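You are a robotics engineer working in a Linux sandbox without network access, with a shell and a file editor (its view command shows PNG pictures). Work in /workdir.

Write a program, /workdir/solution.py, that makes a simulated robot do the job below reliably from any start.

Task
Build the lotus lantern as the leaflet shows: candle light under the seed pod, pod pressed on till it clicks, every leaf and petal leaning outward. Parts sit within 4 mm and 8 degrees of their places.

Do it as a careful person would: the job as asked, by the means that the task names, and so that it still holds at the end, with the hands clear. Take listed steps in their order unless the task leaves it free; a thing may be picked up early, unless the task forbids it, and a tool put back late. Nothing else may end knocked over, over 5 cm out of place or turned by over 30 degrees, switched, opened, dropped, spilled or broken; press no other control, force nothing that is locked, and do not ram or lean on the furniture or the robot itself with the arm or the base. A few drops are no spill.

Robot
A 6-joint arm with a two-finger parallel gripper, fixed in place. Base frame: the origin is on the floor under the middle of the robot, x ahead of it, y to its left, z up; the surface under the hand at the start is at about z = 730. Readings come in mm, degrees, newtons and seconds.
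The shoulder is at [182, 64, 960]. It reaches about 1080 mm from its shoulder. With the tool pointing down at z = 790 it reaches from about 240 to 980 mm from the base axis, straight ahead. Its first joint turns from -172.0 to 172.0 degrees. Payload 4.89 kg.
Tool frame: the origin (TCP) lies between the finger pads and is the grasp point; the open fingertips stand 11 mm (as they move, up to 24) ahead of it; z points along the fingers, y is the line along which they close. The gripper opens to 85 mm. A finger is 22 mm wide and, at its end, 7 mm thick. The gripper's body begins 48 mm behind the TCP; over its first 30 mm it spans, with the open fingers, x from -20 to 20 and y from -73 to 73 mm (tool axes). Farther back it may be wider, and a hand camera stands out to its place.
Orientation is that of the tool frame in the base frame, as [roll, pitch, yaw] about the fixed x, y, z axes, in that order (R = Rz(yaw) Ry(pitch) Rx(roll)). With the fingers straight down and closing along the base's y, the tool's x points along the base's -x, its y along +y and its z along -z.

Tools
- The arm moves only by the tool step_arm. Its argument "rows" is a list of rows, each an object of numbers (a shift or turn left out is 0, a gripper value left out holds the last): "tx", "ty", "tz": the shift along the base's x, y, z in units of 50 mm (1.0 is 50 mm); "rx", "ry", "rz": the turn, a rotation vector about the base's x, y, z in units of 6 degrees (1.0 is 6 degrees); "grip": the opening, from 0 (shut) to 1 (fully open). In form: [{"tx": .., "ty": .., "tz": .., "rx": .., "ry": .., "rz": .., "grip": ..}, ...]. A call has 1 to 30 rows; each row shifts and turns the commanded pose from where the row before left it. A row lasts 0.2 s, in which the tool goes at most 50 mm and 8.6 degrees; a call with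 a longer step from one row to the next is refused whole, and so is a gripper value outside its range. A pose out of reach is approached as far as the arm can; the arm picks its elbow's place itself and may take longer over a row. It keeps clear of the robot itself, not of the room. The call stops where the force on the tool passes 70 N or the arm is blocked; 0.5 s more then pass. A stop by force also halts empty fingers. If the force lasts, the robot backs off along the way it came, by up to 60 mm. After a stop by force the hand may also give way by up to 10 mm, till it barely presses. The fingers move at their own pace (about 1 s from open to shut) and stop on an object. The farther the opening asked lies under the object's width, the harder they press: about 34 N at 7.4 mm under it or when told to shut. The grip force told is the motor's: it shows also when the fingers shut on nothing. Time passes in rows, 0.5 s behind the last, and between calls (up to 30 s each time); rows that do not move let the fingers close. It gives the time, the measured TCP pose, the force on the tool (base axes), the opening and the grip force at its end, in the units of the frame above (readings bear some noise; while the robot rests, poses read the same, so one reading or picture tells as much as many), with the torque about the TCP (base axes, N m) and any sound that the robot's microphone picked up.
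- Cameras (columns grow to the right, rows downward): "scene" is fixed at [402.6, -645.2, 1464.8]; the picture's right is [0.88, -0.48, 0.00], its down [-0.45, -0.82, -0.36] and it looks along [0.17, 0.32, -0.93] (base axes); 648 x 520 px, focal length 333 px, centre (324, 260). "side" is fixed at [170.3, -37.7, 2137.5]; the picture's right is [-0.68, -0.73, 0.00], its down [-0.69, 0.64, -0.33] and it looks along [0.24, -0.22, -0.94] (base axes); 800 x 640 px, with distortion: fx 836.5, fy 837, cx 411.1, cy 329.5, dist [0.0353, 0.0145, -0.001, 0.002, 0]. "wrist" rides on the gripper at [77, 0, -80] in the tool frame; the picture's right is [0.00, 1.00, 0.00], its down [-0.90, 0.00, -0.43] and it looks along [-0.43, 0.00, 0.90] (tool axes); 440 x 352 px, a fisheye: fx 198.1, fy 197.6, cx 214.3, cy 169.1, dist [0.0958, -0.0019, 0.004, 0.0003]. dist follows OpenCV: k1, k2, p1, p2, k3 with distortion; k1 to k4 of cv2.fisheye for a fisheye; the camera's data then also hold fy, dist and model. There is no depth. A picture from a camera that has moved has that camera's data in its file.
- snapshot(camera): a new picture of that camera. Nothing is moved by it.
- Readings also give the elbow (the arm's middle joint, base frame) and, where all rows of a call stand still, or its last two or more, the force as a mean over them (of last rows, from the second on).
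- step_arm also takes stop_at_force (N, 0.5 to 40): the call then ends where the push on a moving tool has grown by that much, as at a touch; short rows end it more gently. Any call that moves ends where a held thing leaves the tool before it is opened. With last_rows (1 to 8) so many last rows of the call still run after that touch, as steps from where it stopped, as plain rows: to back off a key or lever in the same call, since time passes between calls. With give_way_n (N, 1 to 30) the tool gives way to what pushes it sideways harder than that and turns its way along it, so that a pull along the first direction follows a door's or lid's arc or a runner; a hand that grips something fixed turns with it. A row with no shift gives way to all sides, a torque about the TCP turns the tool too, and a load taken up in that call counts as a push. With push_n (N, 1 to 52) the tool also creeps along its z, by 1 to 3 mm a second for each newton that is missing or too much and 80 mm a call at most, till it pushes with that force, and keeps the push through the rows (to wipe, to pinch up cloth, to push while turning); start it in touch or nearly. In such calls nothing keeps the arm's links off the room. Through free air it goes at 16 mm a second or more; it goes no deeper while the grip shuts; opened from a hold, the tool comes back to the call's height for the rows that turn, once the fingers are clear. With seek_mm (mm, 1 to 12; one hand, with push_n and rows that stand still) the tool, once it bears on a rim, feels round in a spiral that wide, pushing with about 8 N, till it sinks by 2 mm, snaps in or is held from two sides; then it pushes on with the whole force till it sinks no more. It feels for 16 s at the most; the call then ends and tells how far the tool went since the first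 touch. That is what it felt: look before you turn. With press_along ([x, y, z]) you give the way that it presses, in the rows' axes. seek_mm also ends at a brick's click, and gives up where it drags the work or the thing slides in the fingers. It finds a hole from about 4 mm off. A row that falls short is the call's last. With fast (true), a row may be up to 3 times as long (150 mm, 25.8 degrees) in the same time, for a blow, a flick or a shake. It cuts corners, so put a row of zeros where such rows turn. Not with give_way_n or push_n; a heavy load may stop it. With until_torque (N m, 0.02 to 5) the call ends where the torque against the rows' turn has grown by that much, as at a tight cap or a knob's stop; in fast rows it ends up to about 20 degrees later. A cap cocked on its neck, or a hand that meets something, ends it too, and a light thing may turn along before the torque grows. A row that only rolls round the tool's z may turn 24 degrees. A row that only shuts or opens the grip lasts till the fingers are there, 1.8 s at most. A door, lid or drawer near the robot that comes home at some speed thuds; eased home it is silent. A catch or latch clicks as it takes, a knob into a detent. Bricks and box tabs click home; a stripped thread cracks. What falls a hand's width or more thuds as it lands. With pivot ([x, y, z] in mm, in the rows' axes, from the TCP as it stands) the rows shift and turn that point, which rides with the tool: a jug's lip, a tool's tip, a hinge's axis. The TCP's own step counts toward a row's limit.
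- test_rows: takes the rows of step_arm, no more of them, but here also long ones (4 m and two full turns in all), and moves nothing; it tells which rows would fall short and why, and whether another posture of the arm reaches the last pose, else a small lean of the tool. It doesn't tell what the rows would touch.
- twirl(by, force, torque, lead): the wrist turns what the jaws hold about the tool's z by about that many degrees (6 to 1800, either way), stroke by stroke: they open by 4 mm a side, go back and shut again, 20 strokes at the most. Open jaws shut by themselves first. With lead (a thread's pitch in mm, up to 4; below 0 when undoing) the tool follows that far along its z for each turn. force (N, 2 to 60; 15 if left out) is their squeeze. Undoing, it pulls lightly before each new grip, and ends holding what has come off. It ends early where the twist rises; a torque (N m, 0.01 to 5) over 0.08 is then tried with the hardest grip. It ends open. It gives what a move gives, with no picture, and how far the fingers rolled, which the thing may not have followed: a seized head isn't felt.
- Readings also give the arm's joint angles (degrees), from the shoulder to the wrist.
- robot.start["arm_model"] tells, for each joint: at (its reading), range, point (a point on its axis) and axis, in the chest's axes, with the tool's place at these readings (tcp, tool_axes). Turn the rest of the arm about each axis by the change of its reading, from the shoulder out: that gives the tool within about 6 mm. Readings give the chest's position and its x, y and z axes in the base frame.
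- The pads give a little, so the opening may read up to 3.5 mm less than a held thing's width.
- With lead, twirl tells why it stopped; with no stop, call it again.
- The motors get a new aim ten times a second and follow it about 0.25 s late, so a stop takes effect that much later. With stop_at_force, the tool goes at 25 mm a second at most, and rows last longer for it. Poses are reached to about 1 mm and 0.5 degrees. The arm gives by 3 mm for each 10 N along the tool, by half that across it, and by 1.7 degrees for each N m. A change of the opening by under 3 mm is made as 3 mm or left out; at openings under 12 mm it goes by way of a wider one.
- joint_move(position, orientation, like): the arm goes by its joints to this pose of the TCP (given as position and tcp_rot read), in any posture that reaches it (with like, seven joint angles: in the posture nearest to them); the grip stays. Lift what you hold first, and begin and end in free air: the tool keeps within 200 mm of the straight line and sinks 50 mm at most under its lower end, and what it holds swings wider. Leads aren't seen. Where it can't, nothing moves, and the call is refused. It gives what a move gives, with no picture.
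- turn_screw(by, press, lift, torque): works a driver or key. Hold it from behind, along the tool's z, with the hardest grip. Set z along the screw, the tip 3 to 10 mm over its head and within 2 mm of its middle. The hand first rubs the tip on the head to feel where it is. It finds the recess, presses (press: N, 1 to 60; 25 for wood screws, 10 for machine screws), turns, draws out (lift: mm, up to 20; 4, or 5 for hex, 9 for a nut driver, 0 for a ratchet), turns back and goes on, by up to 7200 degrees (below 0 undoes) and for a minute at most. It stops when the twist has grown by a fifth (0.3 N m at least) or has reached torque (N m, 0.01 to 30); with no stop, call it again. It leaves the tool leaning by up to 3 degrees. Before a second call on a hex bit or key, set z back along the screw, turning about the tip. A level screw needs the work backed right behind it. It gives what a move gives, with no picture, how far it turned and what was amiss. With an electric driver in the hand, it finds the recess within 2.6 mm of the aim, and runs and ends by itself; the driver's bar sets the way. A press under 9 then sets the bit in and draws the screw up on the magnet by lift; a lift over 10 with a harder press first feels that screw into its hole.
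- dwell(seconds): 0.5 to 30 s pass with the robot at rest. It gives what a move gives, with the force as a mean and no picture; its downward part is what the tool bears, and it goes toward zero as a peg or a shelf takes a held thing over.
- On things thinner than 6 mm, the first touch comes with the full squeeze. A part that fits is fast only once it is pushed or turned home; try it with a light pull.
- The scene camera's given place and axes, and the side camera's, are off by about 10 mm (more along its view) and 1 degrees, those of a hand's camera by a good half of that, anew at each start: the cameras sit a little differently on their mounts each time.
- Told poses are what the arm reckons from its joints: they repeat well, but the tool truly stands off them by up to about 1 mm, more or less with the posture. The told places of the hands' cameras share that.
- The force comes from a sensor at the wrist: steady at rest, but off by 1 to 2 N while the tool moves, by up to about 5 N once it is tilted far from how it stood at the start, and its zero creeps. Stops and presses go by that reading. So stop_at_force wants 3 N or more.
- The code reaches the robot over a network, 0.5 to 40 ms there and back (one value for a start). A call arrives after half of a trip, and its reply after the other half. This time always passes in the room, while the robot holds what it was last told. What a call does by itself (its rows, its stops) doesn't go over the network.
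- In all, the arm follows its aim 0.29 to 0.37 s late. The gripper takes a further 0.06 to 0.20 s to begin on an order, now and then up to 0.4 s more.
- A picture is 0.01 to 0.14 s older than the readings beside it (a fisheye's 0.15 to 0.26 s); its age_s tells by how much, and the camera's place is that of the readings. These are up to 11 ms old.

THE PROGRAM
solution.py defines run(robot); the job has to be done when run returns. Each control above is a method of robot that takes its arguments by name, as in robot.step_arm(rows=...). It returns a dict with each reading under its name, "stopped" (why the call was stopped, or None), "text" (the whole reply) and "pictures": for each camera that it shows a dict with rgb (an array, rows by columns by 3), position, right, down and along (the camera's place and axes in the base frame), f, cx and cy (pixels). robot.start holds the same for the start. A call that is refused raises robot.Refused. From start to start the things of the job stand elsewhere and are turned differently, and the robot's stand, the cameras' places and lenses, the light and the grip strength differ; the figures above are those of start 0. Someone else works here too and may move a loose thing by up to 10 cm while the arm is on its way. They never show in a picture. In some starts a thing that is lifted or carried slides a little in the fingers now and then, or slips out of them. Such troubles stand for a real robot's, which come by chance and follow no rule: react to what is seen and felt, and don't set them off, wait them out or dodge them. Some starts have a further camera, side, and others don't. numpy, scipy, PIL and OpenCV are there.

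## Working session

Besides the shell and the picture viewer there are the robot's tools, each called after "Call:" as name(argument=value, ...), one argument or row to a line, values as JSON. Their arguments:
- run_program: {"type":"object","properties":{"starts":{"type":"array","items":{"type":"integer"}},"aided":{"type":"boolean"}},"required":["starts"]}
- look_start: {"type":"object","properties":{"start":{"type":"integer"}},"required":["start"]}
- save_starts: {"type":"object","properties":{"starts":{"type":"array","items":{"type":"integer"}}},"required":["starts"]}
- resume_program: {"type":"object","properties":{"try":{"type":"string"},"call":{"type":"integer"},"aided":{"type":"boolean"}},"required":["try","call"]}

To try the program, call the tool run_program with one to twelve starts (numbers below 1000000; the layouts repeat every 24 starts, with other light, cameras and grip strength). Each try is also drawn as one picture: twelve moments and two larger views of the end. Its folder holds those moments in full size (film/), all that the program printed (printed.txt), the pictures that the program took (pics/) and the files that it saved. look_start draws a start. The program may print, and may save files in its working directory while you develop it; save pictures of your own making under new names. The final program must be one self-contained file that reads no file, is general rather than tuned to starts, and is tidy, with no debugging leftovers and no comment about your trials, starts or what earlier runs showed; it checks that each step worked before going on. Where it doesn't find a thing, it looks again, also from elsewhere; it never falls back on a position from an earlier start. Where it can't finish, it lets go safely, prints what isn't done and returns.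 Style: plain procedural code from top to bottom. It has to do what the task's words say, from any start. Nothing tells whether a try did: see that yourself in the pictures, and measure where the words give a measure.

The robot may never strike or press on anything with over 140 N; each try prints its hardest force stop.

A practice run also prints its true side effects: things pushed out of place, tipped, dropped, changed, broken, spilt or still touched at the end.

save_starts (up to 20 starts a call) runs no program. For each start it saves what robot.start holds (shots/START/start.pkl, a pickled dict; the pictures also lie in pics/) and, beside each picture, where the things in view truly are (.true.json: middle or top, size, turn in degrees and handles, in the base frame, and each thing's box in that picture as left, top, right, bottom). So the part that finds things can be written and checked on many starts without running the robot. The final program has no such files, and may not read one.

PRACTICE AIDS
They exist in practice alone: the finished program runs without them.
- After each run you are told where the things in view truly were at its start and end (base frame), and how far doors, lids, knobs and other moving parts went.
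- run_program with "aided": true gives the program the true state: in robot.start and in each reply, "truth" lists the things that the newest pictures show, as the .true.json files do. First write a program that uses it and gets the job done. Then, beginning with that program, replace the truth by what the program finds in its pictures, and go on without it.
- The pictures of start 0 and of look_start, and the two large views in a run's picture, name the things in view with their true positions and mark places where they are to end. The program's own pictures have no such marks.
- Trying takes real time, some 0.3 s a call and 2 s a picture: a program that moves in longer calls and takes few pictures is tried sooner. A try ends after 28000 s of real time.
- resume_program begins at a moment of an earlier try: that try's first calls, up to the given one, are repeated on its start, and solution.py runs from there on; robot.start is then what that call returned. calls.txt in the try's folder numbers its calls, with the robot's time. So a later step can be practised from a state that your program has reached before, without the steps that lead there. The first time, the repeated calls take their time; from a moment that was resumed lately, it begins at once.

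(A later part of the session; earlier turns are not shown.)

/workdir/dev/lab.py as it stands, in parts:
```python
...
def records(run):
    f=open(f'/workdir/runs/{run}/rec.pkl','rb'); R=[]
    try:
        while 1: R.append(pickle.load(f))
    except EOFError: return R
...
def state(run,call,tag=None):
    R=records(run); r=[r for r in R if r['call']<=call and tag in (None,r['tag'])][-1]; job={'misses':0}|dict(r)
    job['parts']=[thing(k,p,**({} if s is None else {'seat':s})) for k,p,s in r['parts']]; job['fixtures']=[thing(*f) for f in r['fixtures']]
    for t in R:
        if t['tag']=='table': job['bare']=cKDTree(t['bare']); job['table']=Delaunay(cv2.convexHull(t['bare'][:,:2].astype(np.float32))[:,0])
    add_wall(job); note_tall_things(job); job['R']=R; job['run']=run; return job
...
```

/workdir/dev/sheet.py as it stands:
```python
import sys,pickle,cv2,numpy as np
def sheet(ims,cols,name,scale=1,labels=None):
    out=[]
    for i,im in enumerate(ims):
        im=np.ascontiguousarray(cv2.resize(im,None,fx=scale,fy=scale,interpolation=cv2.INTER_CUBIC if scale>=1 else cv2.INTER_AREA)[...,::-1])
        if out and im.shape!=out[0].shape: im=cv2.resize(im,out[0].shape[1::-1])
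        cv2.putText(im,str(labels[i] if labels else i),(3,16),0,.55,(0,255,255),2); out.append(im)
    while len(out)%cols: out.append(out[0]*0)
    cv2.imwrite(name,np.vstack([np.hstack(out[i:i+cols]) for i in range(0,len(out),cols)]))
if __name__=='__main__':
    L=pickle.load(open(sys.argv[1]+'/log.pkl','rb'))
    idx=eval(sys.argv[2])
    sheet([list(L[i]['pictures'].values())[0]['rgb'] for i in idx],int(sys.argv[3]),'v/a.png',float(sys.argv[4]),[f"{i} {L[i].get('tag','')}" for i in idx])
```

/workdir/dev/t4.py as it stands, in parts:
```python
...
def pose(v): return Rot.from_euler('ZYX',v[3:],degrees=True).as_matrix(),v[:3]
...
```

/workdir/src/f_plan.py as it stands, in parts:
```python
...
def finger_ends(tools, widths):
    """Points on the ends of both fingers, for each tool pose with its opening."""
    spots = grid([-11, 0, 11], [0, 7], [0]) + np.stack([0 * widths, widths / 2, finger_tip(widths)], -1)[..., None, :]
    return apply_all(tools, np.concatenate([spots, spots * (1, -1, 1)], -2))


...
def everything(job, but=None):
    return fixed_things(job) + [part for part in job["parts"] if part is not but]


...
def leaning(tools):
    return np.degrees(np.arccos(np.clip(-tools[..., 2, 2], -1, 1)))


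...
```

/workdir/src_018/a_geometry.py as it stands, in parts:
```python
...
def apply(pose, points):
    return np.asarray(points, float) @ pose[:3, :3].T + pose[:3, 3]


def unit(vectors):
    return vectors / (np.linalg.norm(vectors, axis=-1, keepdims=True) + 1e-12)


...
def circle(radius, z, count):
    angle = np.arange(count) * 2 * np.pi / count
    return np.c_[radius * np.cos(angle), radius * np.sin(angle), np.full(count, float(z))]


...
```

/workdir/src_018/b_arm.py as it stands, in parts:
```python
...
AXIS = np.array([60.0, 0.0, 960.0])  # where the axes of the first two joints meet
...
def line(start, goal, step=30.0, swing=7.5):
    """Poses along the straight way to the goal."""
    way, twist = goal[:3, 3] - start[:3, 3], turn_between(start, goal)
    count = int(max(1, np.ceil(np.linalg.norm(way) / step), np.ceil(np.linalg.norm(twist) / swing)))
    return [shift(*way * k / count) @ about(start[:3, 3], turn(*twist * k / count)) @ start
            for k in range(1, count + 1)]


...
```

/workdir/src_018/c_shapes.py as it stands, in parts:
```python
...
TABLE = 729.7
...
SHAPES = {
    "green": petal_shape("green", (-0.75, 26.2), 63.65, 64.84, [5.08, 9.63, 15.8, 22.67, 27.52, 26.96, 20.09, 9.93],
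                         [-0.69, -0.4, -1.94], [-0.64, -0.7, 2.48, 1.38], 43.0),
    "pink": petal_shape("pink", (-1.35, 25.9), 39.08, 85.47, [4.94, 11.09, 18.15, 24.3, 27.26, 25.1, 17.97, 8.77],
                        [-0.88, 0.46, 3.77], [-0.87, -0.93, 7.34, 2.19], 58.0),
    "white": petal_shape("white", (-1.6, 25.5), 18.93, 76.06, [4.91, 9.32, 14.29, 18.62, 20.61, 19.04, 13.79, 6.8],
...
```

Call:
run_program(
  starts=[313,314,315,316,317,320,321,322,323,332],
)

```text
start 313: the program ran to its end; ended at 1689 s after 1198 calls; force stops 0; side effects: none; picture: runs/019_start313/film.png
truly, at the start (base frame, mm): green leaf middle [798.0, 510.0, 732.0], turned -14.0 degrees; green leaf middle [710.0, 673.0, 739.0], turned -20.0 degrees; green leaf middle [433.0, 356.0, 732.0], turned 176.0 degrees; green leaf middle [559.0, 298.0, 732.0], turned -172.0 degrees; pink petal middle [115.0, 488.0, 787.0], turned 90.0 degrees; pink petal middle [150.0, 695.0, 744.0], turned -63.0 degrees; pink petal middle [115.0, 632.0, 787.0], turned 90.0 degrees; pink petal middle [23.0, 768.0, 734.0], turned 6.0 degrees; pink petal middle [243.0, 506.0, 736.0], turned -107.0 degrees; pink petal middle [216.0, 318.0, 734.0], turned -60.0 degrees; pink petal middle [219.0, 635.0, 744.0], turned 177.0 degrees; pink petal middle [242.0, 708.0, 736.0], turned -95.0 degrees; white petal middle [368.0, 417.0, 736.0], turned -104.0 degrees; white petal middle [265.0, 379.0, 736.0], turned -160.0 degrees; white petal middle [731.0, 614.0, 737.0], turned 79.0 degrees; white petal middle [588.0, 476.0, 748.0], turned -16.0 degrees
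truly, at the end (base frame, mm): green leaf middle [479.0, 621.0, 770.0], turned 23.0 degrees; green leaf middle [339.0, 679.0, 770.0], turned 113.0 degrees; green leaf middle [422.0, 481.0, 770.0], turned -67.0 degrees; green leaf middle [281.0, 539.0, 770.0], turned -157.0 degrees; pink petal middle [321.0, 639.0, 801.0], turned 135.0 degrees; pink petal middle [464.0, 580.0, 801.0], turned 0.0 degrees; pink petal middle [380.0, 496.0, 801.0], turned -90.0 degrees; pink petal middle [296.0, 580.0, 801.0], turned -180.0 degrees; pink petal middle [321.0, 520.0, 801.0], turned -135.0 degrees; pink petal middle [440.0, 521.0, 801.0], turned -45.0 degrees; pink petal middle [439.0, 640.0, 801.0], turned 45.0 degrees; pink petal middle [380.0, 664.0, 801.0], turned 90.0 degrees; white petal middle [404.0, 621.0, 816.0], turned 60.0 degrees; white petal middle [357.0, 539.0, 816.0], turned -120.0 degrees; white petal middle [356.0, 621.0, 816.0], turned 120.0 degrees; white petal middle [333.0, 580.0, 816.0], turned -180.0 degrees
The lantern is built.

start 314: the program ran to its end; ended at 1883 s after 1272 calls; force stops 0; side effects: none; picture: runs/019_start314/film.png
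truly, at the start (base frame, mm): green leaf middle [509.0, -411.0, 732.0], turned 32.0 degrees; green leaf middle [702.0, -684.0, 739.0], turned 96.0 degrees; green leaf middle [743.0, -789.0, 732.0], turned -16.0 degrees; green leaf middle [461.0, -688.0, 732.0], turned 23.0 degrees; pink petal middle [422.0, -123.0, 734.0], turned 158.0 degrees; pink petal middle [665.0, -126.0, 734.0], turned -44.0 degrees; pink petal middle [964.0, -88.0, 734.0], turned 109.0 degrees; pink petal middle [837.0, -115.0, 734.0], turned -165.0 degrees; pink petal middle [556.0, -497.0, 734.0], turned -179.0 degrees; pink petal middle [660.0, -307.0, 746.0], turned -25.0 degrees; pink petal middle [752.0, -306.0, 749.0], turned -138.0 degrees; pink petal middle [870.0, -230.0, 739.0], turned 110.0 degrees; white petal middle [616.0, -615.0, 790.0], turned 0.0 degrees; white petal middle [554.0, -604.0, 742.0], turned 13.0 degrees; white petal middle [790.0, -535.0, 743.0], turned 100.0 degrees; white petal middle [666.0, -617.0, 761.0], turned -150.0 degrees
truly, at the end (base frame, mm): green leaf middle [688.0, -331.0, 770.0], turned 113.0 degrees; green leaf middle [829.0, -389.0, 770.0], turned 23.0 degrees; green leaf middle [631.0, -472.0, 770.0], turned -157.0 degrees; green leaf middle [771.0, -529.0, 770.0], turned -67.0 degrees; pink petal middle [789.0, -371.0, 801.0], turned 45.0 degrees; pink petal middle [646.0, -431.0, 801.0], turned -180.0 degrees; pink petal middle [730.0, -514.0, 801.0], turned -90.0 degrees; pink petal middle [814.0, -430.0, 801.0], turned 0.0 degrees; pink petal middle [670.0, -371.0, 801.0], turned 135.0 degrees; pink petal middle [789.0, -489.0, 801.0], turned -45.0 degrees; pink petal middle [671.0, -490.0, 801.0], turned -135.0 degrees;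 pink petal middle [729.0, -346.0, 801.0], turned 90.0 degrees; white petal middle [689.0, -454.0, 816.0], turned -150.0 degrees; white petal middle [771.0, -454.0, 816.0], turned -30.0 degrees; white petal middle [730.0, -478.0, 816.0], turned -90.0 degrees; white petal middle [688.0, -407.0, 816.0], turned 150.0 degrees
The lantern is built.

start 315: the program ran to its end; ended at 2320 s after 1427 calls; force stops 0; side effects: none; picture: runs/019_start315/film.png
truly, at the start (base frame, mm): green leaf middle [539.0, -655.0, 768.0], turned 0.0 degrees; green leaf middle [596.0, -760.0, 732.0], turned -86.0 degrees; green leaf middle [679.0, -655.0, 768.0], turned 0.0 degrees; green leaf middle [872.0, -652.0, 732.0], turned -134.0 degrees; pink petal middle [548.0, -126.0, 787.0], turned -2.0 degrees; pink petal middle [620.0, -129.0, 787.0], turned -2.0 degrees; pink petal middle [766.0, -118.0, 747.0], turned 84.0 degrees; pink petal middle [732.0, -32.0, 734.0], turned -24.0 degrees; pink petal middle [405.0, -109.0, 734.0], turned -78.0 degrees; pink petal middle [552.0, -192.0, 746.0], turned 118.0 degrees; pink petal middle [368.0, -328.0, 734.0], turned -120.0 degrees; pink petal middle [765.0, -207.0, 744.0], turned 76.0 degrees; white petal middle [645.0, -507.0, 736.0], turned -1.0 degrees; white petal middle [418.0, -677.0, 736.0], turned -132.0 degrees; white petal middle [416.0, -526.0, 736.0], turned -168.0 degrees; white petal middle [428.0, -386.0, 736.0], turned 100.0 degrees
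truly, at the end (base frame, mm): green leaf middle [672.0, -479.0, 770.0], turned -67.0 degrees; green leaf middle [588.0, -281.0, 770.0], turned 113.0 degrees; green leaf middle [531.0, -421.0, 770.0], turned -157.0 degrees; green leaf middle [729.0, -339.0, 770.0], turned 23.0 degrees; pink petal middle [571.0, -440.0, 801.0], turned -135.0 degrees; pink petal middle [546.0, -381.0, 801.0], turned -180.0 degrees; pink petal middle [714.0, -380.0, 801.0], turned 0.0 degrees; pink petal middle [630.0, -296.0, 801.0], turned 90.0 degrees; pink petal middle [689.0, -321.0, 801.0], turned 45.0 degrees; pink petal middle [570.0, -321.0, 801.0], turned 135.0 degrees; pink petal middle [690.0, -439.0, 801.0], turned -45.0 degrees; pink petal middle [630.0, -464.0, 801.0], turned -90.0 degrees; white petal middle [589.0, -404.0, 816.0], turned -150.0 degrees; white petal middle [630.0, -333.0, 816.0], turned 90.0 degrees; white petal middle [630.0, -428.0, 816.0], turned -90.0 degrees; white petal middle [589.0, -357.0, 816.0], turned 150.0 degrees
The lantern is built.

start 316: the program ran to its end; ended at 1498 s after 1033 calls; force stops 0; side effects: none; picture: runs/019_start316/film.png
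truly, at the start (base frame, mm): green leaf middle [536.0, -601.0, 768.0], turned 0.0 degrees; green leaf middle [416.0, -700.0, 732.0], turned 175.0 degrees; green leaf middle [632.0, -644.0, 738.0], turned -140.0 degrees; green leaf middle [855.0, -640.0, 732.0], turned 23.0 degrees; pink petal middle [783.0, 2.0, 734.0], turned -85.0 degrees; pink petal middle [610.0, -65.0, 787.0], turned 0.0 degrees; pink petal middle [682.0, -65.0, 787.0], turned 0.0 degrees; pink petal middle [754.0, -65.0, 787.0], turned 0.0 degrees; pink petal middle [487.0, -98.0, 749.0], turned -62.0 degrees; pink petal middle [384.0, -282.0, 734.0], turned 147.0 degrees; pink petal middle [548.0, -158.0, 744.0], turned 85.0 degrees; pink petal middle [757.0, -151.0, 747.0], turned 0.0 degrees; white petal middle [468.0, -247.0, 736.0], turned -177.0 degrees; white petal middle [565.0, -508.0, 790.0], turned 9.0 degrees; white petal middle [808.0, -479.0, 759.0], turned 17.0 degrees; white petal middle [752.0, -670.0, 736.0], turned 57.0 degrees
truly, at the end (base frame, mm): green leaf middle [588.0, -231.0, 770.0], turned 113.0 degrees; green leaf middle [671.0, -429.0, 770.0], turned -67.0 degrees; green leaf middle [729.0, -289.0, 770.0], turned 23.0 degrees; green leaf middle [531.0, -372.0, 770.0], turned -157.0 degrees; pink petal middle [629.0, -246.0, 801.0], turned 90.0 degrees; pink petal middle [689.0, -271.0, 801.0], turned 45.0 degrees; pink petal middle [546.0, -331.0, 801.0], turned -180.0 degrees; pink petal middle [714.0, -330.0, 801.0], turned 0.0 degrees; pink petal middle [689.0, -390.0, 801.0], turned -45.0 degrees; pink petal middle [571.0, -390.0, 801.0], turned -135.0 degrees; pink petal middle [570.0, -271.0, 801.0], turned 135.0 degrees; pink petal middle [630.0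, -414.0, 801.0], turned -90.0 degrees; white petal middle [630.0, -378.0, 816.0], turned -90.0 degrees; white petal middle [671.0, -354.0, 816.0], turned -30.0 degrees; white petal middle [589.0, -354.0, 816.0], turned -150.0 degrees; white petal middle [671.0, -306.0, 816.0], turned 30.0 degrees
The lantern is built.

start 317: the program ran to its end; ended at 1931 s after 1256 calls; force stops 0; side effects: none; picture: runs/019_start317/film.png
truly, at the start (base frame, mm): green leaf middle [439.0, -514.0, 732.0], turned -153.0 degrees; green leaf middle [711.0, -669.0, 732.0], turned -82.0 degrees; green leaf middle [670.0, -562.0, 740.0], turned 85.0 degrees; green leaf middle [847.0, -554.0, 752.0], turned -31.0 degrees; pink petal middle [521.0, 31.0, 734.0], turned -18.0 degrees; pink petal middle [837.0, 40.0, 734.0], turned -125.0 degrees; pink petal middle [667.0, -72.0, 746.0], turned 32.0 degrees; pink petal middle [834.0, -42.0, 787.0], turned -4.0 degrees; pink petal middle [576.0, -241.0, 734.0], turned -96.0 degrees; pink petal middle [863.0, -295.0, 734.0], turned -132.0 degrees; pink petal middle [743.0, 35.0, 734.0], turned -50.0 degrees; pink petal middle [828.0, -122.0, 787.0], turned -4.0 degrees; white petal middle [641.0, -631.0, 736.0], turned 18.0 degrees; white petal middle [883.0, -349.0, 736.0], turned 44.0 degrees; white petal middle [803.0, -667.0, 736.0], turned -117.0 degrees; white petal middle [573.0, -380.0, 736.0], turned 21.0 degrees
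truly, at the end (base frame, mm): green leaf middle [772.0, -379.0, 770.0], turned -67.0 degrees; green leaf middle [631.0, -322.0, 770.0], turned -157.0 degrees; green leaf middle [689.0, -181.0, 770.0], turned 113.0 degrees; green leaf middle [829.0, -239.0, 770.0], turned 23.0 degrees; pink petal middle [730.0, -196.0, 801.0], turned 90.0 degrees; pink petal middle [670.0, -221.0, 801.0], turned 135.0 degrees; pink petal middle [731.0, -364.0, 801.0], turned -90.0 degrees; pink petal middle [789.0, -220.0, 801.0], turned 45.0 degrees; pink petal middle [646.0, -281.0, 801.0], turned -180.0 degrees; pink petal middle [814.0, -280.0, 801.0], turned 0.0 degrees; pink petal middle [790.0, -339.0, 801.0], turned -45.0 degrees; pink petal middle [671.0, -340.0, 801.0], turned -135.0 degrees; white petal middle [730.0, -233.0, 816.0], turned 90.0 degrees; white petal middle [689.0, -257.0, 816.0], turned 150.0 degrees; white petal middle [730.0, -328.0, 816.0], turned -90.0 degrees; white petal middle [771.0, -304.0, 816.0], turned -30.0 degrees
The lantern is built.

start 320: the program ran to its end; ended at 1571 s after 1046 calls; force stops 0; side effects: none; picture: runs/019_start320/film.png
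truly, at the start (base frame, mm): green leaf middle [630.0, -633.0, 738.0], turned 75.0 degrees; green leaf middle [430.0, -425.0, 732.0], turned -161.0 degrees; green leaf middle [873.0, -681.0, 732.0], turned 128.0 degrees; green leaf middle [691.0, -788.0, 732.0], turned -24.0 degrees; pink petal middle [538.0, -115.0, 787.0], turned 0.0 degrees; pink petal middle [610.0, -115.0, 787.0], turned 0.0 degrees; pink petal middle [410.0, -42.0, 734.0], turned 144.0 degrees; pink petal middle [699.0, -23.0, 734.0], turned 6.0 degrees; pink petal middle [383.0, -242.0, 734.0], turned 74.0 degrees; pink petal middle [557.0, -171.0, 748.0], turned 59.0 degrees; pink petal middle [679.0, -203.0, 750.0], turned -41.0 degrees; pink petal middle [883.0, -83.0, 734.0], turned 14.0 degrees; white petal middle [466.0, -532.0, 739.0], turned -47.0 degrees; white petal middle [474.0, -335.0, 736.0], turned -107.0 degrees; white petal middle [538.0, -740.0, 736.0], turned 170.0 degrees; white petal middle [775.0, -396.0, 736.0], turned 73.0 degrees
truly, at the end (base frame, mm): green leaf middle [588.0, -281.0, 770.0], turned 113.0 degrees; green leaf middle [729.0, -338.0, 770.0], turned 23.0 degrees; green leaf middle [531.0, -422.0, 770.0], turned -157.0 degrees; green leaf middle [671.0, -479.0, 770.0], turned -67.0 degrees; pink petal middle [689.0, -321.0, 801.0], turned 45.0 degrees; pink petal middle [546.0, -380.0, 801.0], turned -180.0 degrees; pink petal middle [690.0, -439.0, 801.0], turned -45.0 degrees; pink petal middle [630.0, -296.0, 801.0], turned 90.0 degrees; pink petal middle [570.0, -321.0, 801.0], turned 135.0 degrees; pink petal middle [571.0, -440.0, 801.0], turned -135.0 degrees; pink petal middle [714.0, -380.0, 801.0], turned 0.0 degrees; pink petal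 middle [630.0, -464.0, 801.0], turned -90.0 degrees; white petal middle [671.0, -356.0, 816.0], turned 30.0 degrees; white petal middle [588.0, -357.0, 816.0], turned 150.0 degrees; white petal middle [629.0, -333.0, 816.0], turned 90.0 degrees; white petal middle [671.0, -404.0, 816.0], turned -30.0 degrees
The lantern is built.

start 321: the program ran to its end; ended at 4501 s after 2553 calls; force stops 0; side effects: lotus inner is still touched; picture: runs/019_start321/film.png
truly, at the start (base frame, mm): green leaf middle [644.0, -706.0, 732.0], turned -70.0 degrees; green leaf middle [414.0, -640.0, 732.0], turned 147.0 degrees; green leaf middle [823.0, -577.0, 733.0], turned -47.0 degrees; green leaf middle [757.0, -721.0, 732.0], turned 35.0 degrees; pink petal middle [446.0, -77.0, 734.0], turned 139.0 degrees; pink petal middle [660.0, -65.0, 787.0], turned 0.0 degrees; pink petal middle [732.0, -65.0, 787.0], turned 0.0 degrees; pink petal middle [865.0, -10.0, 734.0], turned 108.0 degrees; pink petal middle [513.0, -225.0, 734.0], turned 85.0 degrees; pink petal middle [464.0, -341.0, 734.0], turned 109.0 degrees; pink petal middle [666.0, -143.0, 744.0], turned 99.0 degrees; pink petal middle [816.0, -135.0, 744.0], turned -110.0 degrees; white petal middle [472.0, -540.0, 736.0], turned -128.0 degrees; white petal middle [805.0, -278.0, 736.0], turned 172.0 degrees; white petal middle [844.0, -657.0, 736.0], turned 108.0 degrees; white petal middle [711.0, -457.0, 736.0], turned 178.0 degrees
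truly, at the end (base frame, mm): green leaf middle [722.0, -429.0, 770.0], turned -67.0 degrees; green leaf middle [581.0, -372.0, 770.0], turned -157.0 degrees; green leaf middle [779.0, -288.0, 770.0], turned 23.0 degrees; green leaf middle [638.0, -231.0, 770.0], turned 113.0 degrees; pink petal middle [620.0, -271.0, 801.0], turned 135.0 degrees; pink petal middle [621.0, -390.0, 801.0], turned -135.0 degrees; pink petal middle [739.0, -270.0, 801.0], turned 45.0 degrees; pink petal middle [764.0, -329.0, 801.0], turned 0.0 degrees; pink petal middle [740.0, -389.0, 801.0], turned -45.0 degrees; pink petal middle [680.0, -246.0, 801.0], turned 90.0 degrees; pink petal middle [596.0, -331.0, 801.0], turned -180.0 degrees; pink petal middle [681.0, -414.0, 801.0], turned -90.0 degrees; white petal middle [719.0, -307.0, 838.0], turned 29.0 degrees; white petal middle [639.0, -354.0, 816.0], turned -150.0 degrees; white petal middle [680.0, -377.0, 816.0], turned -90.0 degrees; white petal middle [721.0, -353.0, 816.0], turned -30.0 degrees
CRASH

start 322: the program ran to its end; ended at 4509 s after 3026 calls; force stops 0; side effects: none; picture: runs/019_start322/film.png
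truly, at the start (base frame, mm): green leaf middle [463.0, -689.0, 732.0], turned 127.0 degrees; green leaf middle [573.0, -591.0, 752.0], turned -8.0 degrees; green leaf middle [873.0, -684.0, 732.0], turned -77.0 degrees; green leaf middle [760.0, -732.0, 732.0], turned -117.0 degrees; pink petal middle [612.0, 0.0, 734.0], turned -31.0 degrees; pink petal middle [608.0, -123.0, 748.0], turned 53.0 degrees; pink petal middle [732.0, -65.0, 787.0], turned 0.0 degrees; pink petal middle [804.0, -65.0, 787.0], turned 0.0 degrees; pink petal middle [803.0, -195.0, 736.0], turned 159.0 degrees; pink petal middle [491.0, -246.0, 734.0], turned -27.0 degrees; pink petal middle [676.0, -130.0, 748.0], turned 94.0 degrees; pink petal middle [401.0, -152.0, 734.0], turned -163.0 degrees; white petal middle [466.0, -389.0, 736.0], turned 140.0 degrees; white petal middle [807.0, -406.0, 736.0], turned 140.0 degrees; white petal middle [693.0, -481.0, 747.0], turned -67.0 degrees; white petal middle [809.0, -332.0, 736.0], turned 67.0 degrees
truly, at the end (base frame, mm): green leaf middle [638.0, -231.0, 770.0], turned 113.0 degrees; green leaf middle [779.0, -288.0, 770.0], turned 23.0 degrees; green leaf middle [581.0, -372.0, 770.0], turned -157.0 degrees; green leaf middle [722.0, -429.0, 770.0], turned -67.0 degrees; pink petal middle [764.0, -329.0, 801.0], turned 0.0 degrees; pink petal middle [680.0, -246.0, 801.0], turned 90.0 degrees; pink petal middle [620.0, -271.0, 801.0], turned 135.0 degrees; pink petal middle [681.0, -414.0, 801.0], turned -90.0 degrees; pink petal middle [596.0, -330.0, 801.0], turned -180.0 degrees; pink petal middle [740.0, -389.0, 801.0], turned -45.0 degrees; pink petal middle [739.0, -270.0, 801.0], turned 45.0 degrees; pink petal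 middle [621.0, -390.0, 801.0], turned -135.0 degrees; white petal middle [350.0, -410.0, 736.0], turned -153.0 degrees; white petal middle [451.0, -202.0, 736.0], turned 60.0 degrees; white petal middle [435.0, -339.0, 736.0], turned 60.0 degrees; white petal middle [467.0, -418.0, 736.0], turned -150.0 degrees
CRASH

start 323: the program ran to its end; ended at 1616 s after 1067 calls; force stops 0; side effects: none; picture: runs/019_start323/film.png
truly, at the start (base frame, mm): green leaf middle [575.0, 425.0, 732.0], turned -135.0 degrees; green leaf middle [555.0, 559.0, 768.0], turned 90.0 degrees; green leaf middle [669.0, 497.0, 732.0], turned 42.0 degrees; green leaf middle [562.0, 802.0, 732.0], turned 164.0 degrees; pink petal middle [177.0, 378.0, 734.0], turned -144.0 degrees; pink petal middle [-11.0, 853.0, 734.0], turned 156.0 degrees; pink petal middle [-48.0, 682.0, 741.0], turned -25.0 degrees; pink petal middle [227.0, 718.0, 734.0], turned 97.0 degrees; pink petal middle [66.0, 643.0, 746.0], turned 5.0 degrees; pink petal middle [-21.0, 458.0, 741.0], turned -90.0 degrees; pink petal middle [152.0, 696.0, 739.0], turned -28.0 degrees; pink petal middle [396.0, 730.0, 734.0], turned -46.0 degrees; white petal middle [490.0, 401.0, 739.0], turned -134.0 degrees; white petal middle [436.0, 751.0, 736.0], turned 141.0 degrees; white petal middle [317.0, 403.0, 736.0], turned -92.0 degrees; white petal middle [471.0, 600.0, 790.0], turned 87.0 degrees
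truly, at the end (base frame, mm): green leaf middle [322.0, 481.0, 770.0], turned -67.0 degrees; green leaf middle [379.0, 622.0, 770.0], turned 23.0 degrees; green leaf middle [239.0, 679.0, 770.0], turned 113.0 degrees; green leaf middle [181.0, 538.0, 770.0], turned -157.0 degrees; pink petal middle [340.0, 521.0, 801.0], turned -45.0 degrees; pink petal middle [364.0, 581.0, 801.0], turned 0.0 degrees; pink petal middle [280.0, 664.0, 801.0], turned 90.0 degrees; pink petal middle [221.0, 639.0, 801.0], turned 135.0 degrees; pink petal middle [196.0, 579.0, 801.0], turned -180.0 degrees; pink petal middle [221.0, 520.0, 801.0], turned -135.0 degrees; pink petal middle [339.0, 640.0, 801.0], turned 45.0 degrees; pink petal middle [281.0, 496.0, 801.0], turned -90.0 degrees; white petal middle [328.0, 580.0, 816.0], turned 0.0 degrees; white petal middle [233.0, 580.0, 816.0], turned -180.0 degrees; white petal middle [304.0, 539.0, 816.0], turned -60.0 degrees; white petal middle [256.0, 621.0, 816.0], turned 120.0 degrees
The lantern is built.

start 332: the program ran to its end; ended at 2552 s after 1623 calls; force stops 0; side effects: none; picture: runs/019_start332/film.png
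truly, at the start (base frame, mm): green leaf middle [373.0, -568.0, 732.0], turned 176.0 degrees; green leaf middle [445.0, -686.0, 732.0], turned -19.0 degrees; green leaf middle [478.0, -593.0, 732.0], turned 117.0 degrees; green leaf middle [828.0, -426.0, 732.0], turned -78.0 degrees; pink petal middle [464.0, -193.0, 736.0], turned 65.0 degrees; pink petal middle [737.0, -211.0, 744.0], turned 68.0 degrees; pink petal middle [628.0, -78.0, 740.0], turned 178.0 degrees; pink petal middle [844.0, -81.0, 734.0], turned -17.0 degrees; pink petal middle [509.0, -209.0, 735.0], turned 111.0 degrees; pink petal middle [814.0, -332.0, 734.0], turned -128.0 degrees; pink petal middle [414.0, -329.0, 734.0], turned 164.0 degrees; pink petal middle [845.0, -174.0, 734.0], turned 67.0 degrees; white petal middle [833.0, -491.0, 736.0], turned 40.0 degrees; white petal middle [508.0, -435.0, 736.0], turned 26.0 degrees; white petal middle [775.0, -692.0, 753.0], turned 100.0 degrees; white petal middle [657.0, -600.0, 753.0], turned -91.0 degrees
truly, at the end (base frame, mm): green leaf middle [581.0, -422.0, 770.0], turned -157.0 degrees; green leaf middle [722.0, -479.0, 770.0], turned -67.0 degrees; green leaf middle [639.0, -281.0, 770.0], turned 113.0 degrees; green leaf middle [779.0, -339.0, 770.0], turned 23.0 degrees; pink petal middle [621.0, -440.0, 801.0], turned -135.0 degrees; pink petal middle [621.0, -321.0, 801.0], turned 135.0 degrees; pink petal middle [764.0, -380.0, 801.0], turned 0.0 degrees; pink petal middle [681.0, -464.0, 801.0], turned -90.0 degrees; pink petal middle [739.0, -320.0, 801.0], turned 45.0 degrees; pink petal middle [596.0, -381.0, 801.0], turned -180.0 degrees; pink petal middle [740.0, -439.0, 801.0], turned -45.0 degrees; pink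 petal middle [680.0, -296.0, 801.0], turned 90.0 degrees; white petal middle [639.0, -357.0, 816.0], turned 150.0 degrees; white petal middle [680.0, -428.0, 816.0], turned -90.0 degrees; white petal middle [721.0, -404.0, 816.0], turned -30.0 degrees; white petal middle [721.0, -356.0, 816.0], turned 30.0 degrees
Not done. Parts still to be fitted: 1 white
```

```bash
cd /workdir; python3 dev/seq.py 019
```

```text
313  c p p~ w~ w~ w~ p> p~ g g g w~ g p p p~ p p p p~ p[slip]! p~ p p~ p p w w w w w w~ w[slip]x w~[slip] w END t1689 cpu99
314  c p p~ p~ w~ g~ p~ w~ w~ w> p> g g g g p p p p~ p p p p~[slip][reach]x p~ p p w w w w w w~[slip]x w~ w BASE BASE BASE[reach][reach][reach][reach][reach][reach]'[reach]! w END t1883 cpu133
315  c p w~ w~ w~[slip]x g~ g~ g~x p~ p> p> p> p~ w~ g> g~[slip]x g~x g> g> g~x g> g~ g g g g~x g> g~x g~x g~ g p p p p p p' p p w w w w w w END t2320 cpu311
316  c p p~ g~[slip]x g~ g g g g~ g p p p p p p p p~ p w~ w w~ w w w~ w w w> w END t1498 cpu105
317  c p? p[tap34] p~ p~ w> g~ g g g w~ g> g p p[slip]x p p p~ p p p p p~ p w' w~ w w w~ w w~ w w> w~ w END t1931 cpu111
320  c p w~ w~ w~ g~ g~ g g g g p p~ p p p~ p p p p p w w w~ w w w~ w w END t1570 cpu86
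321  c p w~ w~ g~ w~ p~ p> p~ g g g~ g g~ g p p p p p~ p p p~ p p[slip]! p~ p w w w[slip]! w'''''! w w> w~[slip] w> w>[rack6.7] w> w~ w~ w~ p~ p~ p~ p~ p~ p~ p~ p~ g~ w~ g p p p p p p p p w~ w w w w w> w w> w> w> w> w~ w' TimeoutError END t4501 cpu1020
322  c p w~ w~ g~ g~ w~ p~ p> p~ g g g g p p p~ p p p~ p p p w~ p~ p w w w~ w[slip]! w>? S w w[slip]! w w S SEARCH w~ w~ w~ w~[slip] w~ p~ p~ p~ p~ p~ p~ p~ p~ g~ g~ g~ g~ g g g g p p p p p p p p w w w w w S S SEARCH w~ w~ w~ w~ w w w w S S SEARCH w~ w~ w~ w~ w~ p~ TimeoutError END t4509 cpu368
323  c p[tap1] p~ w~ p~ w~ w~ g g g g~ g p p p p p~ p p p p w' w w w w w~ w'' END t1616 cpu94
332  c p[tap2] p~ w~ g~ p~ p~ p> w> w> w> w~ w> w> w> w> w> w> g g g g p p p~ p p~ p p p~[slip] p~[thud] p p p w~ w w w~ w w w~ w S S S S S S S S S S END t2552 cpu351
```

```bash
cd /workdir; grep -n "TASK\|!!\|parts\|SURVEY\|CHECK\|pushed" runs/019_start332/out.txt | cut -c1-260 | awk 'NR<=62'
```

```text
3:  40   52  parts 20 new [] gone [] doubted 0
4:  46   73  TASK candle(-122,21,z13 r612 t0) fit c1.0 w22 o37 lean3 t4 m1.48 cpu18
14:  85  124  CHECK True ca0 q0.99 s0.5 d0.4 a0
15:  91  132  TASK pod(69,351,z24 r690 t0) fit c0.2 w45 o60 lean3 t4 m1.63 cpu20
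23: 119  170   !!  ['heard: snap'] [-2.1, 1.8, 11.7] 44.3
27: 132  184  CHECK True ca0 q0.00 s0.0 d0.0 a0 | po0 q0.75 s0.5 d0.9 a0
28: 138  193  TASK pink(58,171,z19 r710 t47) carry c1.7 w14 o29 lean7 t44 m1.67 cpu25
34: 163  238  TASK white(-165,-52,z5 r627 t72) carry c1.7 w41 o56 lean3 t76 m1.74 cpu28
40: 189  280  TASK green(150,-54,z14 r884 t42) carry c0.8 w56 o71 lean1 t44 m1.75 cpu32
47: 215  321  TASK pink(131,44,z8 r822 t58) carry c1.2 w55 o70 lean14 t44 m1.88 cpu35
53: 241  364  TASK pink(169,297,z8 r793 t58) carry c0.8 w55 o70 lean1 t60 m1.87 cpu44
59: 267  414  TASK pink(167,210,z8 r805 t58) push [-14. 112.] n19 lean2 m1.77 cpu58
61: 298  469   pushed at 0.0 load -0.2 went 113 of 113
62: 304  476   parts 20 new ['pink(148,324,z7 r770 t58) 1.80', 'pink(238,341,z8 r859 t58) 1.62'] gone ['pink(167,210,z8 r805 t58)', 'pink(224,319,z8 r846 t57)'] doubted 1
63: 310  492  TASK white(175,-336,z6 r1070 t72) push [-37.  -1.] n8 lean46 m1.83 cpu77
65: 330  534   pushed at 0.0 load 0.4 went 37 of 37
66: 336  540   parts 20 new ['white(167,-340,z6 r1066 t72) 1.76'] gone ['white(175,-336,z6 r1070 t72)'] doubted 1
67: 336  540  TASK white(167,-340,z6 r1066 t72) push [41. 47.] n13 lean46 m1.76 cpu84
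69: 361  584   pushed at 0.0 load 0.0 went 62 of 62
70: 367  590  TASK white(165,-339,z5 r1064 t73) push [-31. -32.] n13 lean38 m1.74 cpu94
72: 388  630   pushed at 0.0 load 0.5 went 31 of 45
73: 394  639   parts 20 new ['white(150,-347,z6 r1059 t71) 1.82'] gone ['white(165,-339,z5 r1064 t73)'] doubted 0
74: 400  645  TASK white(93,-306,z23 r989 t52) carry c3.2 w41 o56 lean24 t27 m1.30 cpu96
80: 428  695  TASK white(151,-347,z4 r1059 t73) push [63. 64.] n19 lean37 m1.88 cpu105
82: 458  739   pushed at 0.0 load 0.6 went 90 of 90
83: 464  746   parts 20 new ['white(207,-317,z4 r1081 t72) 1.71'] gone ['white(151,-347,z4 r1059 t73)'] doubted 0
84: 464  746  TASK white(207,-317,z4 r1081 t72) push [13. -1.] n3 lean37 m1.71 cpu116
86: 479  782   pushed at 0.0 load 0.0 went 13 of 13
87: 485  788   parts 20 new ['white(210,-319,z5 r1085 t72) 1.80'] gone ['white(207,-317,z4 r1081 t72)'] doubted 0
88: 485  788  TASK white(210,-319,z5 r1085 t72) push [13. -2.] n3 lean46 m1.80 cpu128
90: 499  819   pushed at 0.0 load 0.1 went 13 of 13
91: 505  824  TASK white(213,-319,z5 r1087 t73) push [-34. -16.] n8 lean46 m1.86 cpu138
93: 523  863   pushed at 0.0 load 0.0 went 28 of 38
94: 529  869   parts 20 new ['white(210,-328,z5 r1091 t72) 1.77'] gone ['white(213,-319,z5 r1087 t73)'] doubted 0
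95: 529  869  TASK white(210,-328,z5 r1091 t72) push [-32. -20.] n8 lean46 m1.77 cpu150
97: 548  912   pushed at 0.0 load 0.0 went 33 of 38
98: 554  918   parts 20 new ['white(201,-336,z4 r1089 t73) 1.75'] gone ['white(210,-328,z5 r1091 t72)'] doubted 0
99: 554  918  TASK white(201,-336,z4 r1089 t73) push [-32. -20.] n8 lean46 m1.75 cpu161
101: 574  962   pushed at 0.0 load 0.2 went 38 of 38
102: 580  969   parts 20 new ['white(199,-350,z6 r1097 t73) 1.80'] gone ['white(201,-336,z4 r1089 t73)'] doubted 0
103: 586  986  TASK green(-225,-309,z14 r793 t42) fit c1.1 w56 o71 lean30 t11 m1.80 cpu170
114: 624 1038  TASK green(-206,-204,z14 r715 t43) fit c1.3 w56 o71 lean23 t20T m1.62 cpu172
124: 661 1088  TASK green(-315,-188,z14 r643 t42) fit c1.1 w56 o71 lean30 t11 m1.72 cpu174
134: 698 1138  TASK green(-351,-304,z14 r735 t42) fit c1.1 w56 o71 lean30 t11 m1.78 cpu175
145: 741 1193  CHECK True ca0 q0.00 s0.0 d0.0 a0 | po0 q0.79 s0.5 d1.0 a0 | gr3 q0.96 s1.0 d1.3 a3 | gr1 q0.96 s1.0 d1.1 a3 | gr2 q0.95 s0.8 d1.0 a3 | gr0 q0.97 s0.9 d1.3 a3
146: 747 1202  TASK pink(-305,-74,z8 r552 t57) fit c1.8 w55 o70 lean21 t36T m1.73 cpu177
156: 785 1253  TASK pink(-271,51,z9 r478 t57) fit c2.4 w55 o70 lean21 t36 m1.69 cpu179
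166: 823 1309  TASK pink(-216,191,z10 r445 t58) carry c2.3 w14 o29 lean13 t60 m1.22 cpu180
172: 843 1343  TASK pink(-232,23,z8 r525 t58) fit c1.9 w55 o70 lean30 t27 m1.71 cpu182
182: 880 1392  TASK pink(-173,175,z9 r490 t58) carry c3.5 w14 o24 lean8 t60T m1.52 cpu184
188: 900 1421  TASK pink(-239,152,z8 r443 t57) fit c2.3 w55 o70 lean21 t36 m1.77 cpu185
198: 939 1479  TASK pink(-231,328,z8 r391 t57) fit c2.5 w55 o70 lean21 t36 m1.79 cpu187
208: 976 1531  TASK pink(-57,307,z14 r567 t67) carry c1.7 w55 o70 lean16 t68 m1.82 cpu189
213: 986 1552   !! stopped in row 14: the held thing left the tool; the commanded pose is now the measured one [] [0.1, -0.5, 0.5] 40.5
214: 994 1562   parts 20 new ['pink(-82,213,z17 r562 t128) 1.59'] gone [] doubted 0
215: 994 1562  TASK pink(-82,213,z17 r562 t128) carry c5.1 w14 o24 lean35 t-164T m1.59 cpu190
221:1007 1585   !!  ['heard: thud'] [-0.1, -1.2, 1.0] 20.0
222:1014 1597   parts 20 new ['pink(-202,174,z9 r465 t57) 1.69'] gone ['pink(-240,151,z46 r443 t123)'] doubted 0
223:1014 1597  TASK pink(-202,174,z9 r465 t57) fit c3.1 w55 o70 lean21 t36 m1.69 cpu191
234:1053 1654  TASK pink(148,324,z8 r770 t58) fit c2.4 w55 o65 lean22 t36 m1.76 cpu192
244:1090 1703  TASK pink(238,341,z9 r859 t58) fit c2.9 w55 o70 lean22 t36T m1.88 cpu193
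255:1131 1759  CHECK True ca0 q0.00 s0.0 d0.0 a0 | po0 q0.67 s0.5 d1.1 a0 | gr3 q0.73 s0.3 d1.1 a3 | gr1 q0.82 s0.3 d0.7 a3 | gr2 q0.84 s0.3 d0.8 a3 | gr0 q0.88 s0.3 d1.0 a3 | pi3 q0.84 s0.9 d0.5 a3 | pi7 q0.93 s0.8 d0.9 a3 | pi5 q0.93 s1.0 d0.8 a3 | pi1 q0.94
```

View /workdir/runs/019_start332/film.png

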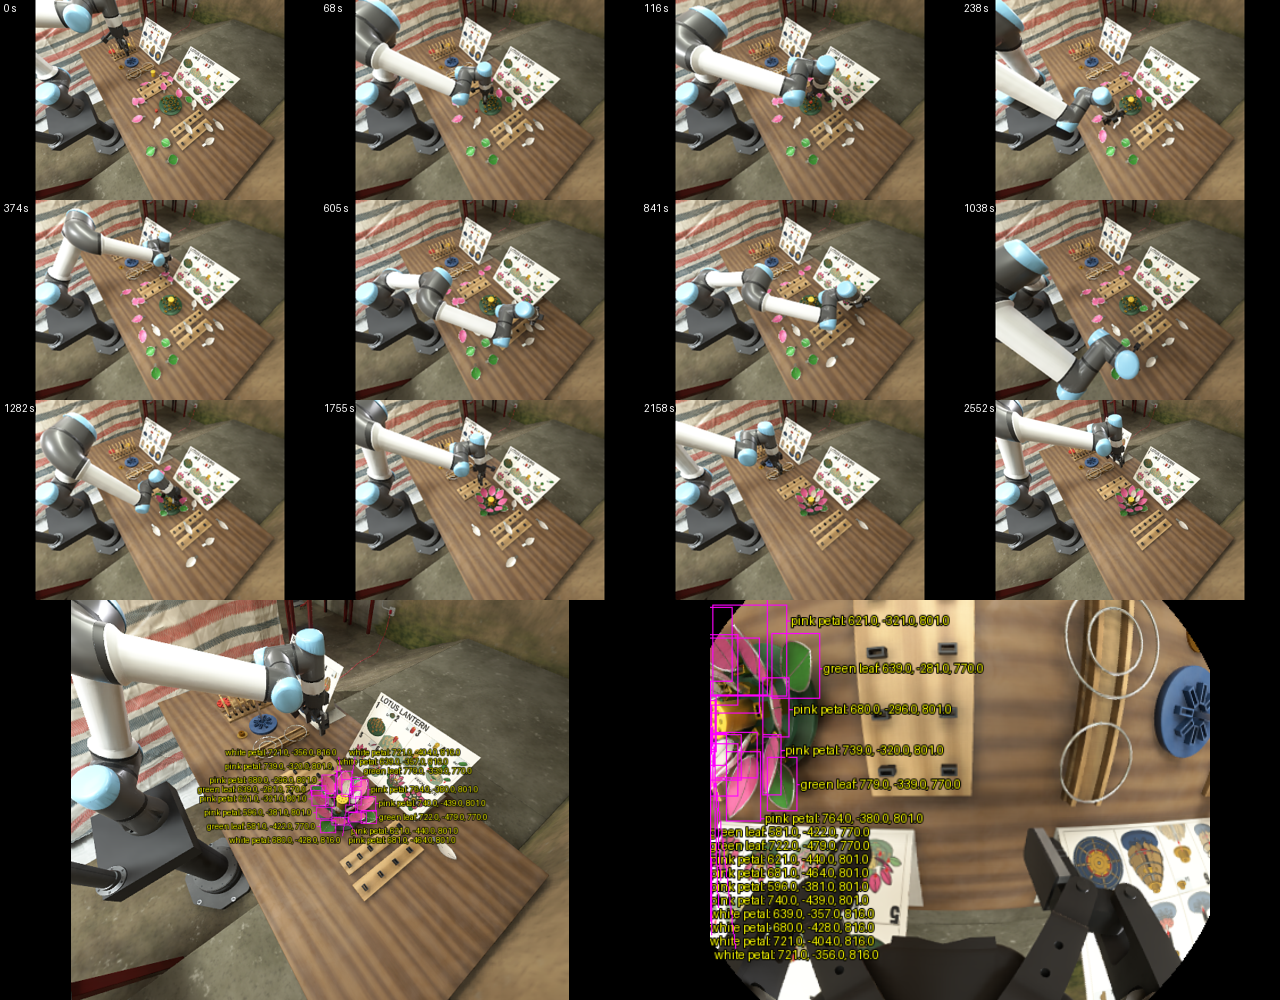

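```bash
cd /workdir; sed -n 80,100p dev/lab.py; cat src/b_arm.py; for d in runs/01[1-8]_start*; do n=${d##*start}; if [ $((n%24)) = 20 ]; then echo $d; grep "r10[3-9][0-9]" $d/out.txt | grep -v SURVEY | cut -c1-200; fi; done
```

```text
def topmap(job,centre,half=220,px=400,extra=()):
    im=np.full((px,px,3),90,np.uint8); col={'green':(0,200,0),'pink':(255,100,180),'white':(255,255,255),'base':(0,90,60),'leaflet':(200,200,150),'candle':(255,0,0),'pod':(255,220,0)}
    def uv(X): return (((np.atleast_2d(X)-centre)[:,[1,0]]*-1/half+1)*px/2).astype(int)
    for t in everything(job):
        for u in uv(t['cloud']): cv2.circle(im,tuple(map(int,u)),1,col.get(t['kind'],(160,110,40)),-1)
    for X,c in extra:
        for u in uv(X): cv2.circle(im,tuple(map(int,u)),2,c,-1)
    cv2.line(im,(px//2,px//2),tuple(map(int,uv(AXIS)[0])),(0,0,0),1)
    return im
def with_locals(f,*a,**k):
    loc={}
    def tr(fr,e,x):
        if fr.f_code is f.__code__: loc['f']=fr; sys.settrace(None)
    sys.settrace(tr); r=f(*a,**k); return r,loc['f'].f_locals


# ---------------------------------------------------------------- arm

AXIS = np.array([60.0, 0.0, 960.0])  # where the axes of the first two joints meet
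UPPER_ARM, FOREARM, SIDESTEP, WRIST, HAND = 425.0, 392.2, 134.0, 100.0, 242.0
JOINT_LOW = np.array([-165.0, -60.0, 6.0, -60.0, 20.0, -177.0])
JOINT_HIGH = np.array([165.0, 105.0, 150.0, 195.0, 160.0, 177.0])
# For angles of the first joint, the least angle of the second that keeps the elbow clear of the robot's body.
BODY = (-125, -105, -103, 10, 35, 50, 72, 100, 140), (60, 35, -60, -60, -21, -17, -17, -7, 30)


def posture(tools):
    """For tool poses: the joint angles, their least room to the limits, and the bends of the arm."""
    along, centre = tools[..., :3, 2], tools[..., :3, 3] - HAND * tools[..., :3, 2] - AXIS
    spread = np.hypot(centre[..., 0], centre[..., 1])
    q1 = np.arctan2(centre[..., 1], centre[..., 0]) - np.arcsin(SIDESTEP / np.maximum(spread, SIDESTEP))
    out = np.stack([np.cos(q1), np.sin(q1), 0 * q1], -1)
    side = np.cross(UP, out)
    link = unit(np.cross(along, side))
    wrist = centre - WRIST * link
    far, high = (wrist * out).sum(-1), wrist[..., 2]
    q3 = np.arccos(np.clip((far ** 2 + high ** 2 - UPPER_ARM ** 2 - FOREARM ** 2) / (2 * UPPER_ARM * FOREARM), -1, 1))
    q2 = np.arctan2(far, high) - np.arctan2(FOREARM * np.sin(q3), UPPER_ARM + FOREARM * np.cos(q3))
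    q4 = q2 + q3 + np.arctan2(link[..., 2], (link * out).sum(-1))
    q5 = np.arccos(np.clip((along * side).sum(-1), -1, 1))
    q6 = np.arctan2((link * tools[..., :3, 1]).sum(-1), -(link * tools[..., :3, 0]).sum(-1))
    angles = np.degrees(np.stack([q1, q2, q3, q4, q5, q6], -1))
    room = np.minimum.reduce([np.minimum(angles - JOINT_LOW, JOINT_HIGH - angles).min(-1), (spread - 230) / 5,
                              angles[..., 1] - np.interp(angles[..., 0], *BODY), 118 + np.degrees(0.3 * q4 - q3)])
    room = room - np.maximum(np.hypot(far, high) - UPPER_ARM - FOREARM, 0)
    elbow = UPPER_ARM * (out * np.sin(q2)[..., None] + UP * np.cos(q2)[..., None])
    return angles, room, np.stack([elbow, wrist - SIDESTEP * side, wrist, centre], -2) + AXIS


def take_reading(job, reply):
    tool = shift(*reply["position"])
    tool[:3, :3] = Rotation.from_euler("xyz", reply["tcp_rot"], degrees=True).as_matrix()
    job.update(tool=tool, width=reply["gripper_width"], text=reply.get("text", ""),
               force=np.array(reply.get("mean force", reply["contact_force"]), float))


def send(job, poses, opening=None, rest=0, **options):
    """Moves through the poses, a row each. Tells whether all rows were carried out."""
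    poses = list(poses)
    poses += [poses[-1] if poses else job["aim"]] * rest
    for first in range(0, len(poses), 30):
        aims, rows = [job["aim"]] + poses[first:first + 30], []
        for last, pose in zip(aims, aims[1:]):
            step = np.r_[(pose - last)[:3, 3] / 50, turn_between(last, pose) / 6]
            rows.append(dict(zip(("tx", "ty", "tz", "rx", "ry", "rz"), np.round(step, 6).tolist())))
        if opening is not None:
            job["opening"] = float(np.clip(opening, 0, 85))
            rows[0]["grip"] = job["opening"] / 85
        try:
            reply = job["robot"].step_arm(rows=rows, **options)
        except job["robot"].Refused:
            return False
        job["aim"] = aims[-1]
        take_reading(job, reply)
        if reply["stopped"] or "out of reach" in reply["text"] or gap(job["aim"], job["tool"], circle(50, 0, 3)) > 25:
            job["aim"] = job["tool"]
            return False
    return True


def line(start, goal, step=30.0, swing=7.5):
    """Poses along the straight way to the goal."""
    way, twist = goal[:3, 3] - start[:3, 3], turn_between(start, goal)
    count = int(max(1, np.ceil(np.linalg.norm(way) / step), np.ceil(np.linalg.norm(twist) / swing)))
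    return [shift(*way * k / count) @ about(start[:3, 3], turn(*twist * k / count)) @ start
            for k in range(1, count + 1)]


def sweep(start, goal, bow):
    """Poses along a way that bows to one side; the hand spins the way round that the wrist's last joint allows."""
    ends = []
    for pose in (start, goal):
        axis = np.cross(-UP, pose[:3, 2])
        lean = unit(axis) * np.degrees(np.arctan2(np.linalg.norm(axis), -pose[2, 2]))
        facing = heading((turn(*-lean) @ pose)[:3, 0])
        angles = posture(pose)[0]
        facing += 360 * np.round((angles[0] + 180 - angles[5] - facing) / 360)
        ends.append(np.r_[pose[:3, 3], lean, facing])
    change = ends[1] - ends[0]
    count = int(max(1, np.ceil(np.linalg.norm(change[:3]) * np.hypot(1, np.pi * bow) / 46),
                    np.ceil(np.linalg.norm(change[3:]) / 8.2)))
    while True:
        values = np.linspace(*ends, count + 1)
        values[:, :3] += np.outer(bow * np.sin(np.linspace(0, np.pi, count + 1)), np.cross(UP, change[:3]))
        poses = [shift(*v[:3]) @ turn(*v[3:6]) @ turn(z=v[6]) @ turn(x=180) for v in values]
        if max(np.linalg.norm(turn_between(a, b)) for a, b in zip(poses, poses[1:])) < 8.5:
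            return np.array(poses)
        count += 1


def move(job, goal, step=30.0, **options):
    return send(job, line(job["aim"], goal, step), **options)


def set_grip(job, opening):
    return send(job, [], opening=opening, rest=1)
runs/011_start260
 290  462  TASK white(174,-338,z5 r1070 t73) push [-37.   7.] n8 lean46 m1.88 cpu52
 310  497   parts 20 new ['white(160,-338,z6 r1060 t73) 1.82'] gone ['white(174,-338,z5 r1070 t73)'] doubted 0
 310  497  TASK white(160,-338,z6 r1060 t73) push [40. 47.] n13 lean46 m1.82 cpu58
 329  527   parts 20 new ['white(166,-329,z5 r1058 t73) 1.80'] gone ['white(160,-338,z6 r1060 t73)'] doubted 0
 367  584  TASK white(166,-329,z5 r1058 t73) push [-12.  -2.] n3 lean37 m1.87 cpu71
 386  615   parts 20 new ['white(160,-331,z5 r1055 t73) 1.81', 'white(90,-327,z12 r1002 t64) 1.45'] gone ['white(166,-329,z5 r1058 t73)', 'white(93,-305,z24 r988 t51)'] doubted 1
 420  675  TASK white(160,-332,z4 r1055 t73) push [40. 48.] n13 lean46 m1.83 cpu77
 440  710   parts 20 new ['white(169,-320,z4 r1054 t73) 1.81'] gone ['white(160,-332,z4 r1055 t73)'] doubted 0
 440  710  TASK white(169,-320,z4 r1054 t73) push [-20. -11.] n5 lean27 m1.81 cpu79
 459  737   parts 20 new ['white(163,-323,z4 r1053 t73) 1.79'] gone ['white(169,-320,z4 r1054 t73)'] doubted 0
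 459  737  TASK white(163,-323,z4 r1053 t73) carry c6.8 w41 o56 lean51 t124 m1.79 cpu79
```

```bash
cd /workdir/dev; cat > t66.py <<'EOF'
from lab import *
run=sys.argv[1]; calls=eval(sys.argv[2]); ims=[]
R=records(run)
for c in calls:
    job=state(run,c,'task'); pl=job['plan']; k,pose=job['part']; cen=apply(pose,SHAPES[k]['centre'])
    nxt=[r for r in R if r['tag']=='update' and r['call']>c][0]; after=min([p for kk,p,s in nxt['parts'] if kk==k],key=lambda p:np.linalg.norm(p[:3,3]-pose[:3,3]))
    im=np.full((400,400,3),255,np.uint8); B=job['bench']; S=1.6
    px=lambda X: np.round(200+S*((np.atleast_2d(X)-cen)@B[:3,:2])[:,::-1]*(-1,-1)).astype(int)
    def dots(X,col,r=1):
        for u in px(X): cv2.circle(im,tuple(map(int,u)),r,col,-1)
    for t in everything(job): dots(t['cloud'][(np.linalg.norm(t['cloud']-cen,axis=1)<200)&(t['cloud'][:,2]<TABLE+45)][::2],(200,200,200))
    out=lambda p: apply(p,np.vstack([SHAPES[k]['rim'][0],SHAPES[k]['tab'][0]]))
    dots(out(pose),(0,0,0)); dots(out(after),(255,0,0))
    if 'end' in pl:
        dots(out(pl['end']),(0,170,0)); F=finger_ends(pl['tool'],np.array(0.)); dots(F,(0,0,255),2); low=F[F[:,2].argmin()]; dots(low+pl['path'],(0,150,255),2)
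        cv2.line(im,tuple(map(int,px(low)[0])),tuple(map(int,px(low-60*pl['tool'][:3,2])[0])),(0,0,255))
        cv2.putText(im,'%d z%.1f lean%d'%(c,low[2]-TABLE,leaning(pl['tool'])),(5,15),0,.5,(0,0,0))
    cv2.arrowedLine(im,(200,200),tuple(map(int,px(cen+40*unit((AXIS-cen)*(1,1,0)))[0])),(255,0,255))
    ims.append(im)
while len(ims)%3: ims.append(0*ims[0])
cv2.imwrite('/tmp/o.png',np.vstack([np.hstack(ims[i:i+3]) for i in range(0,len(ims),3)])[...,::-1])
EOF
python3 t66.py 019_start332 "[310,336,367,428,464,485,505,529,554]"
```

```text
(no output)
```

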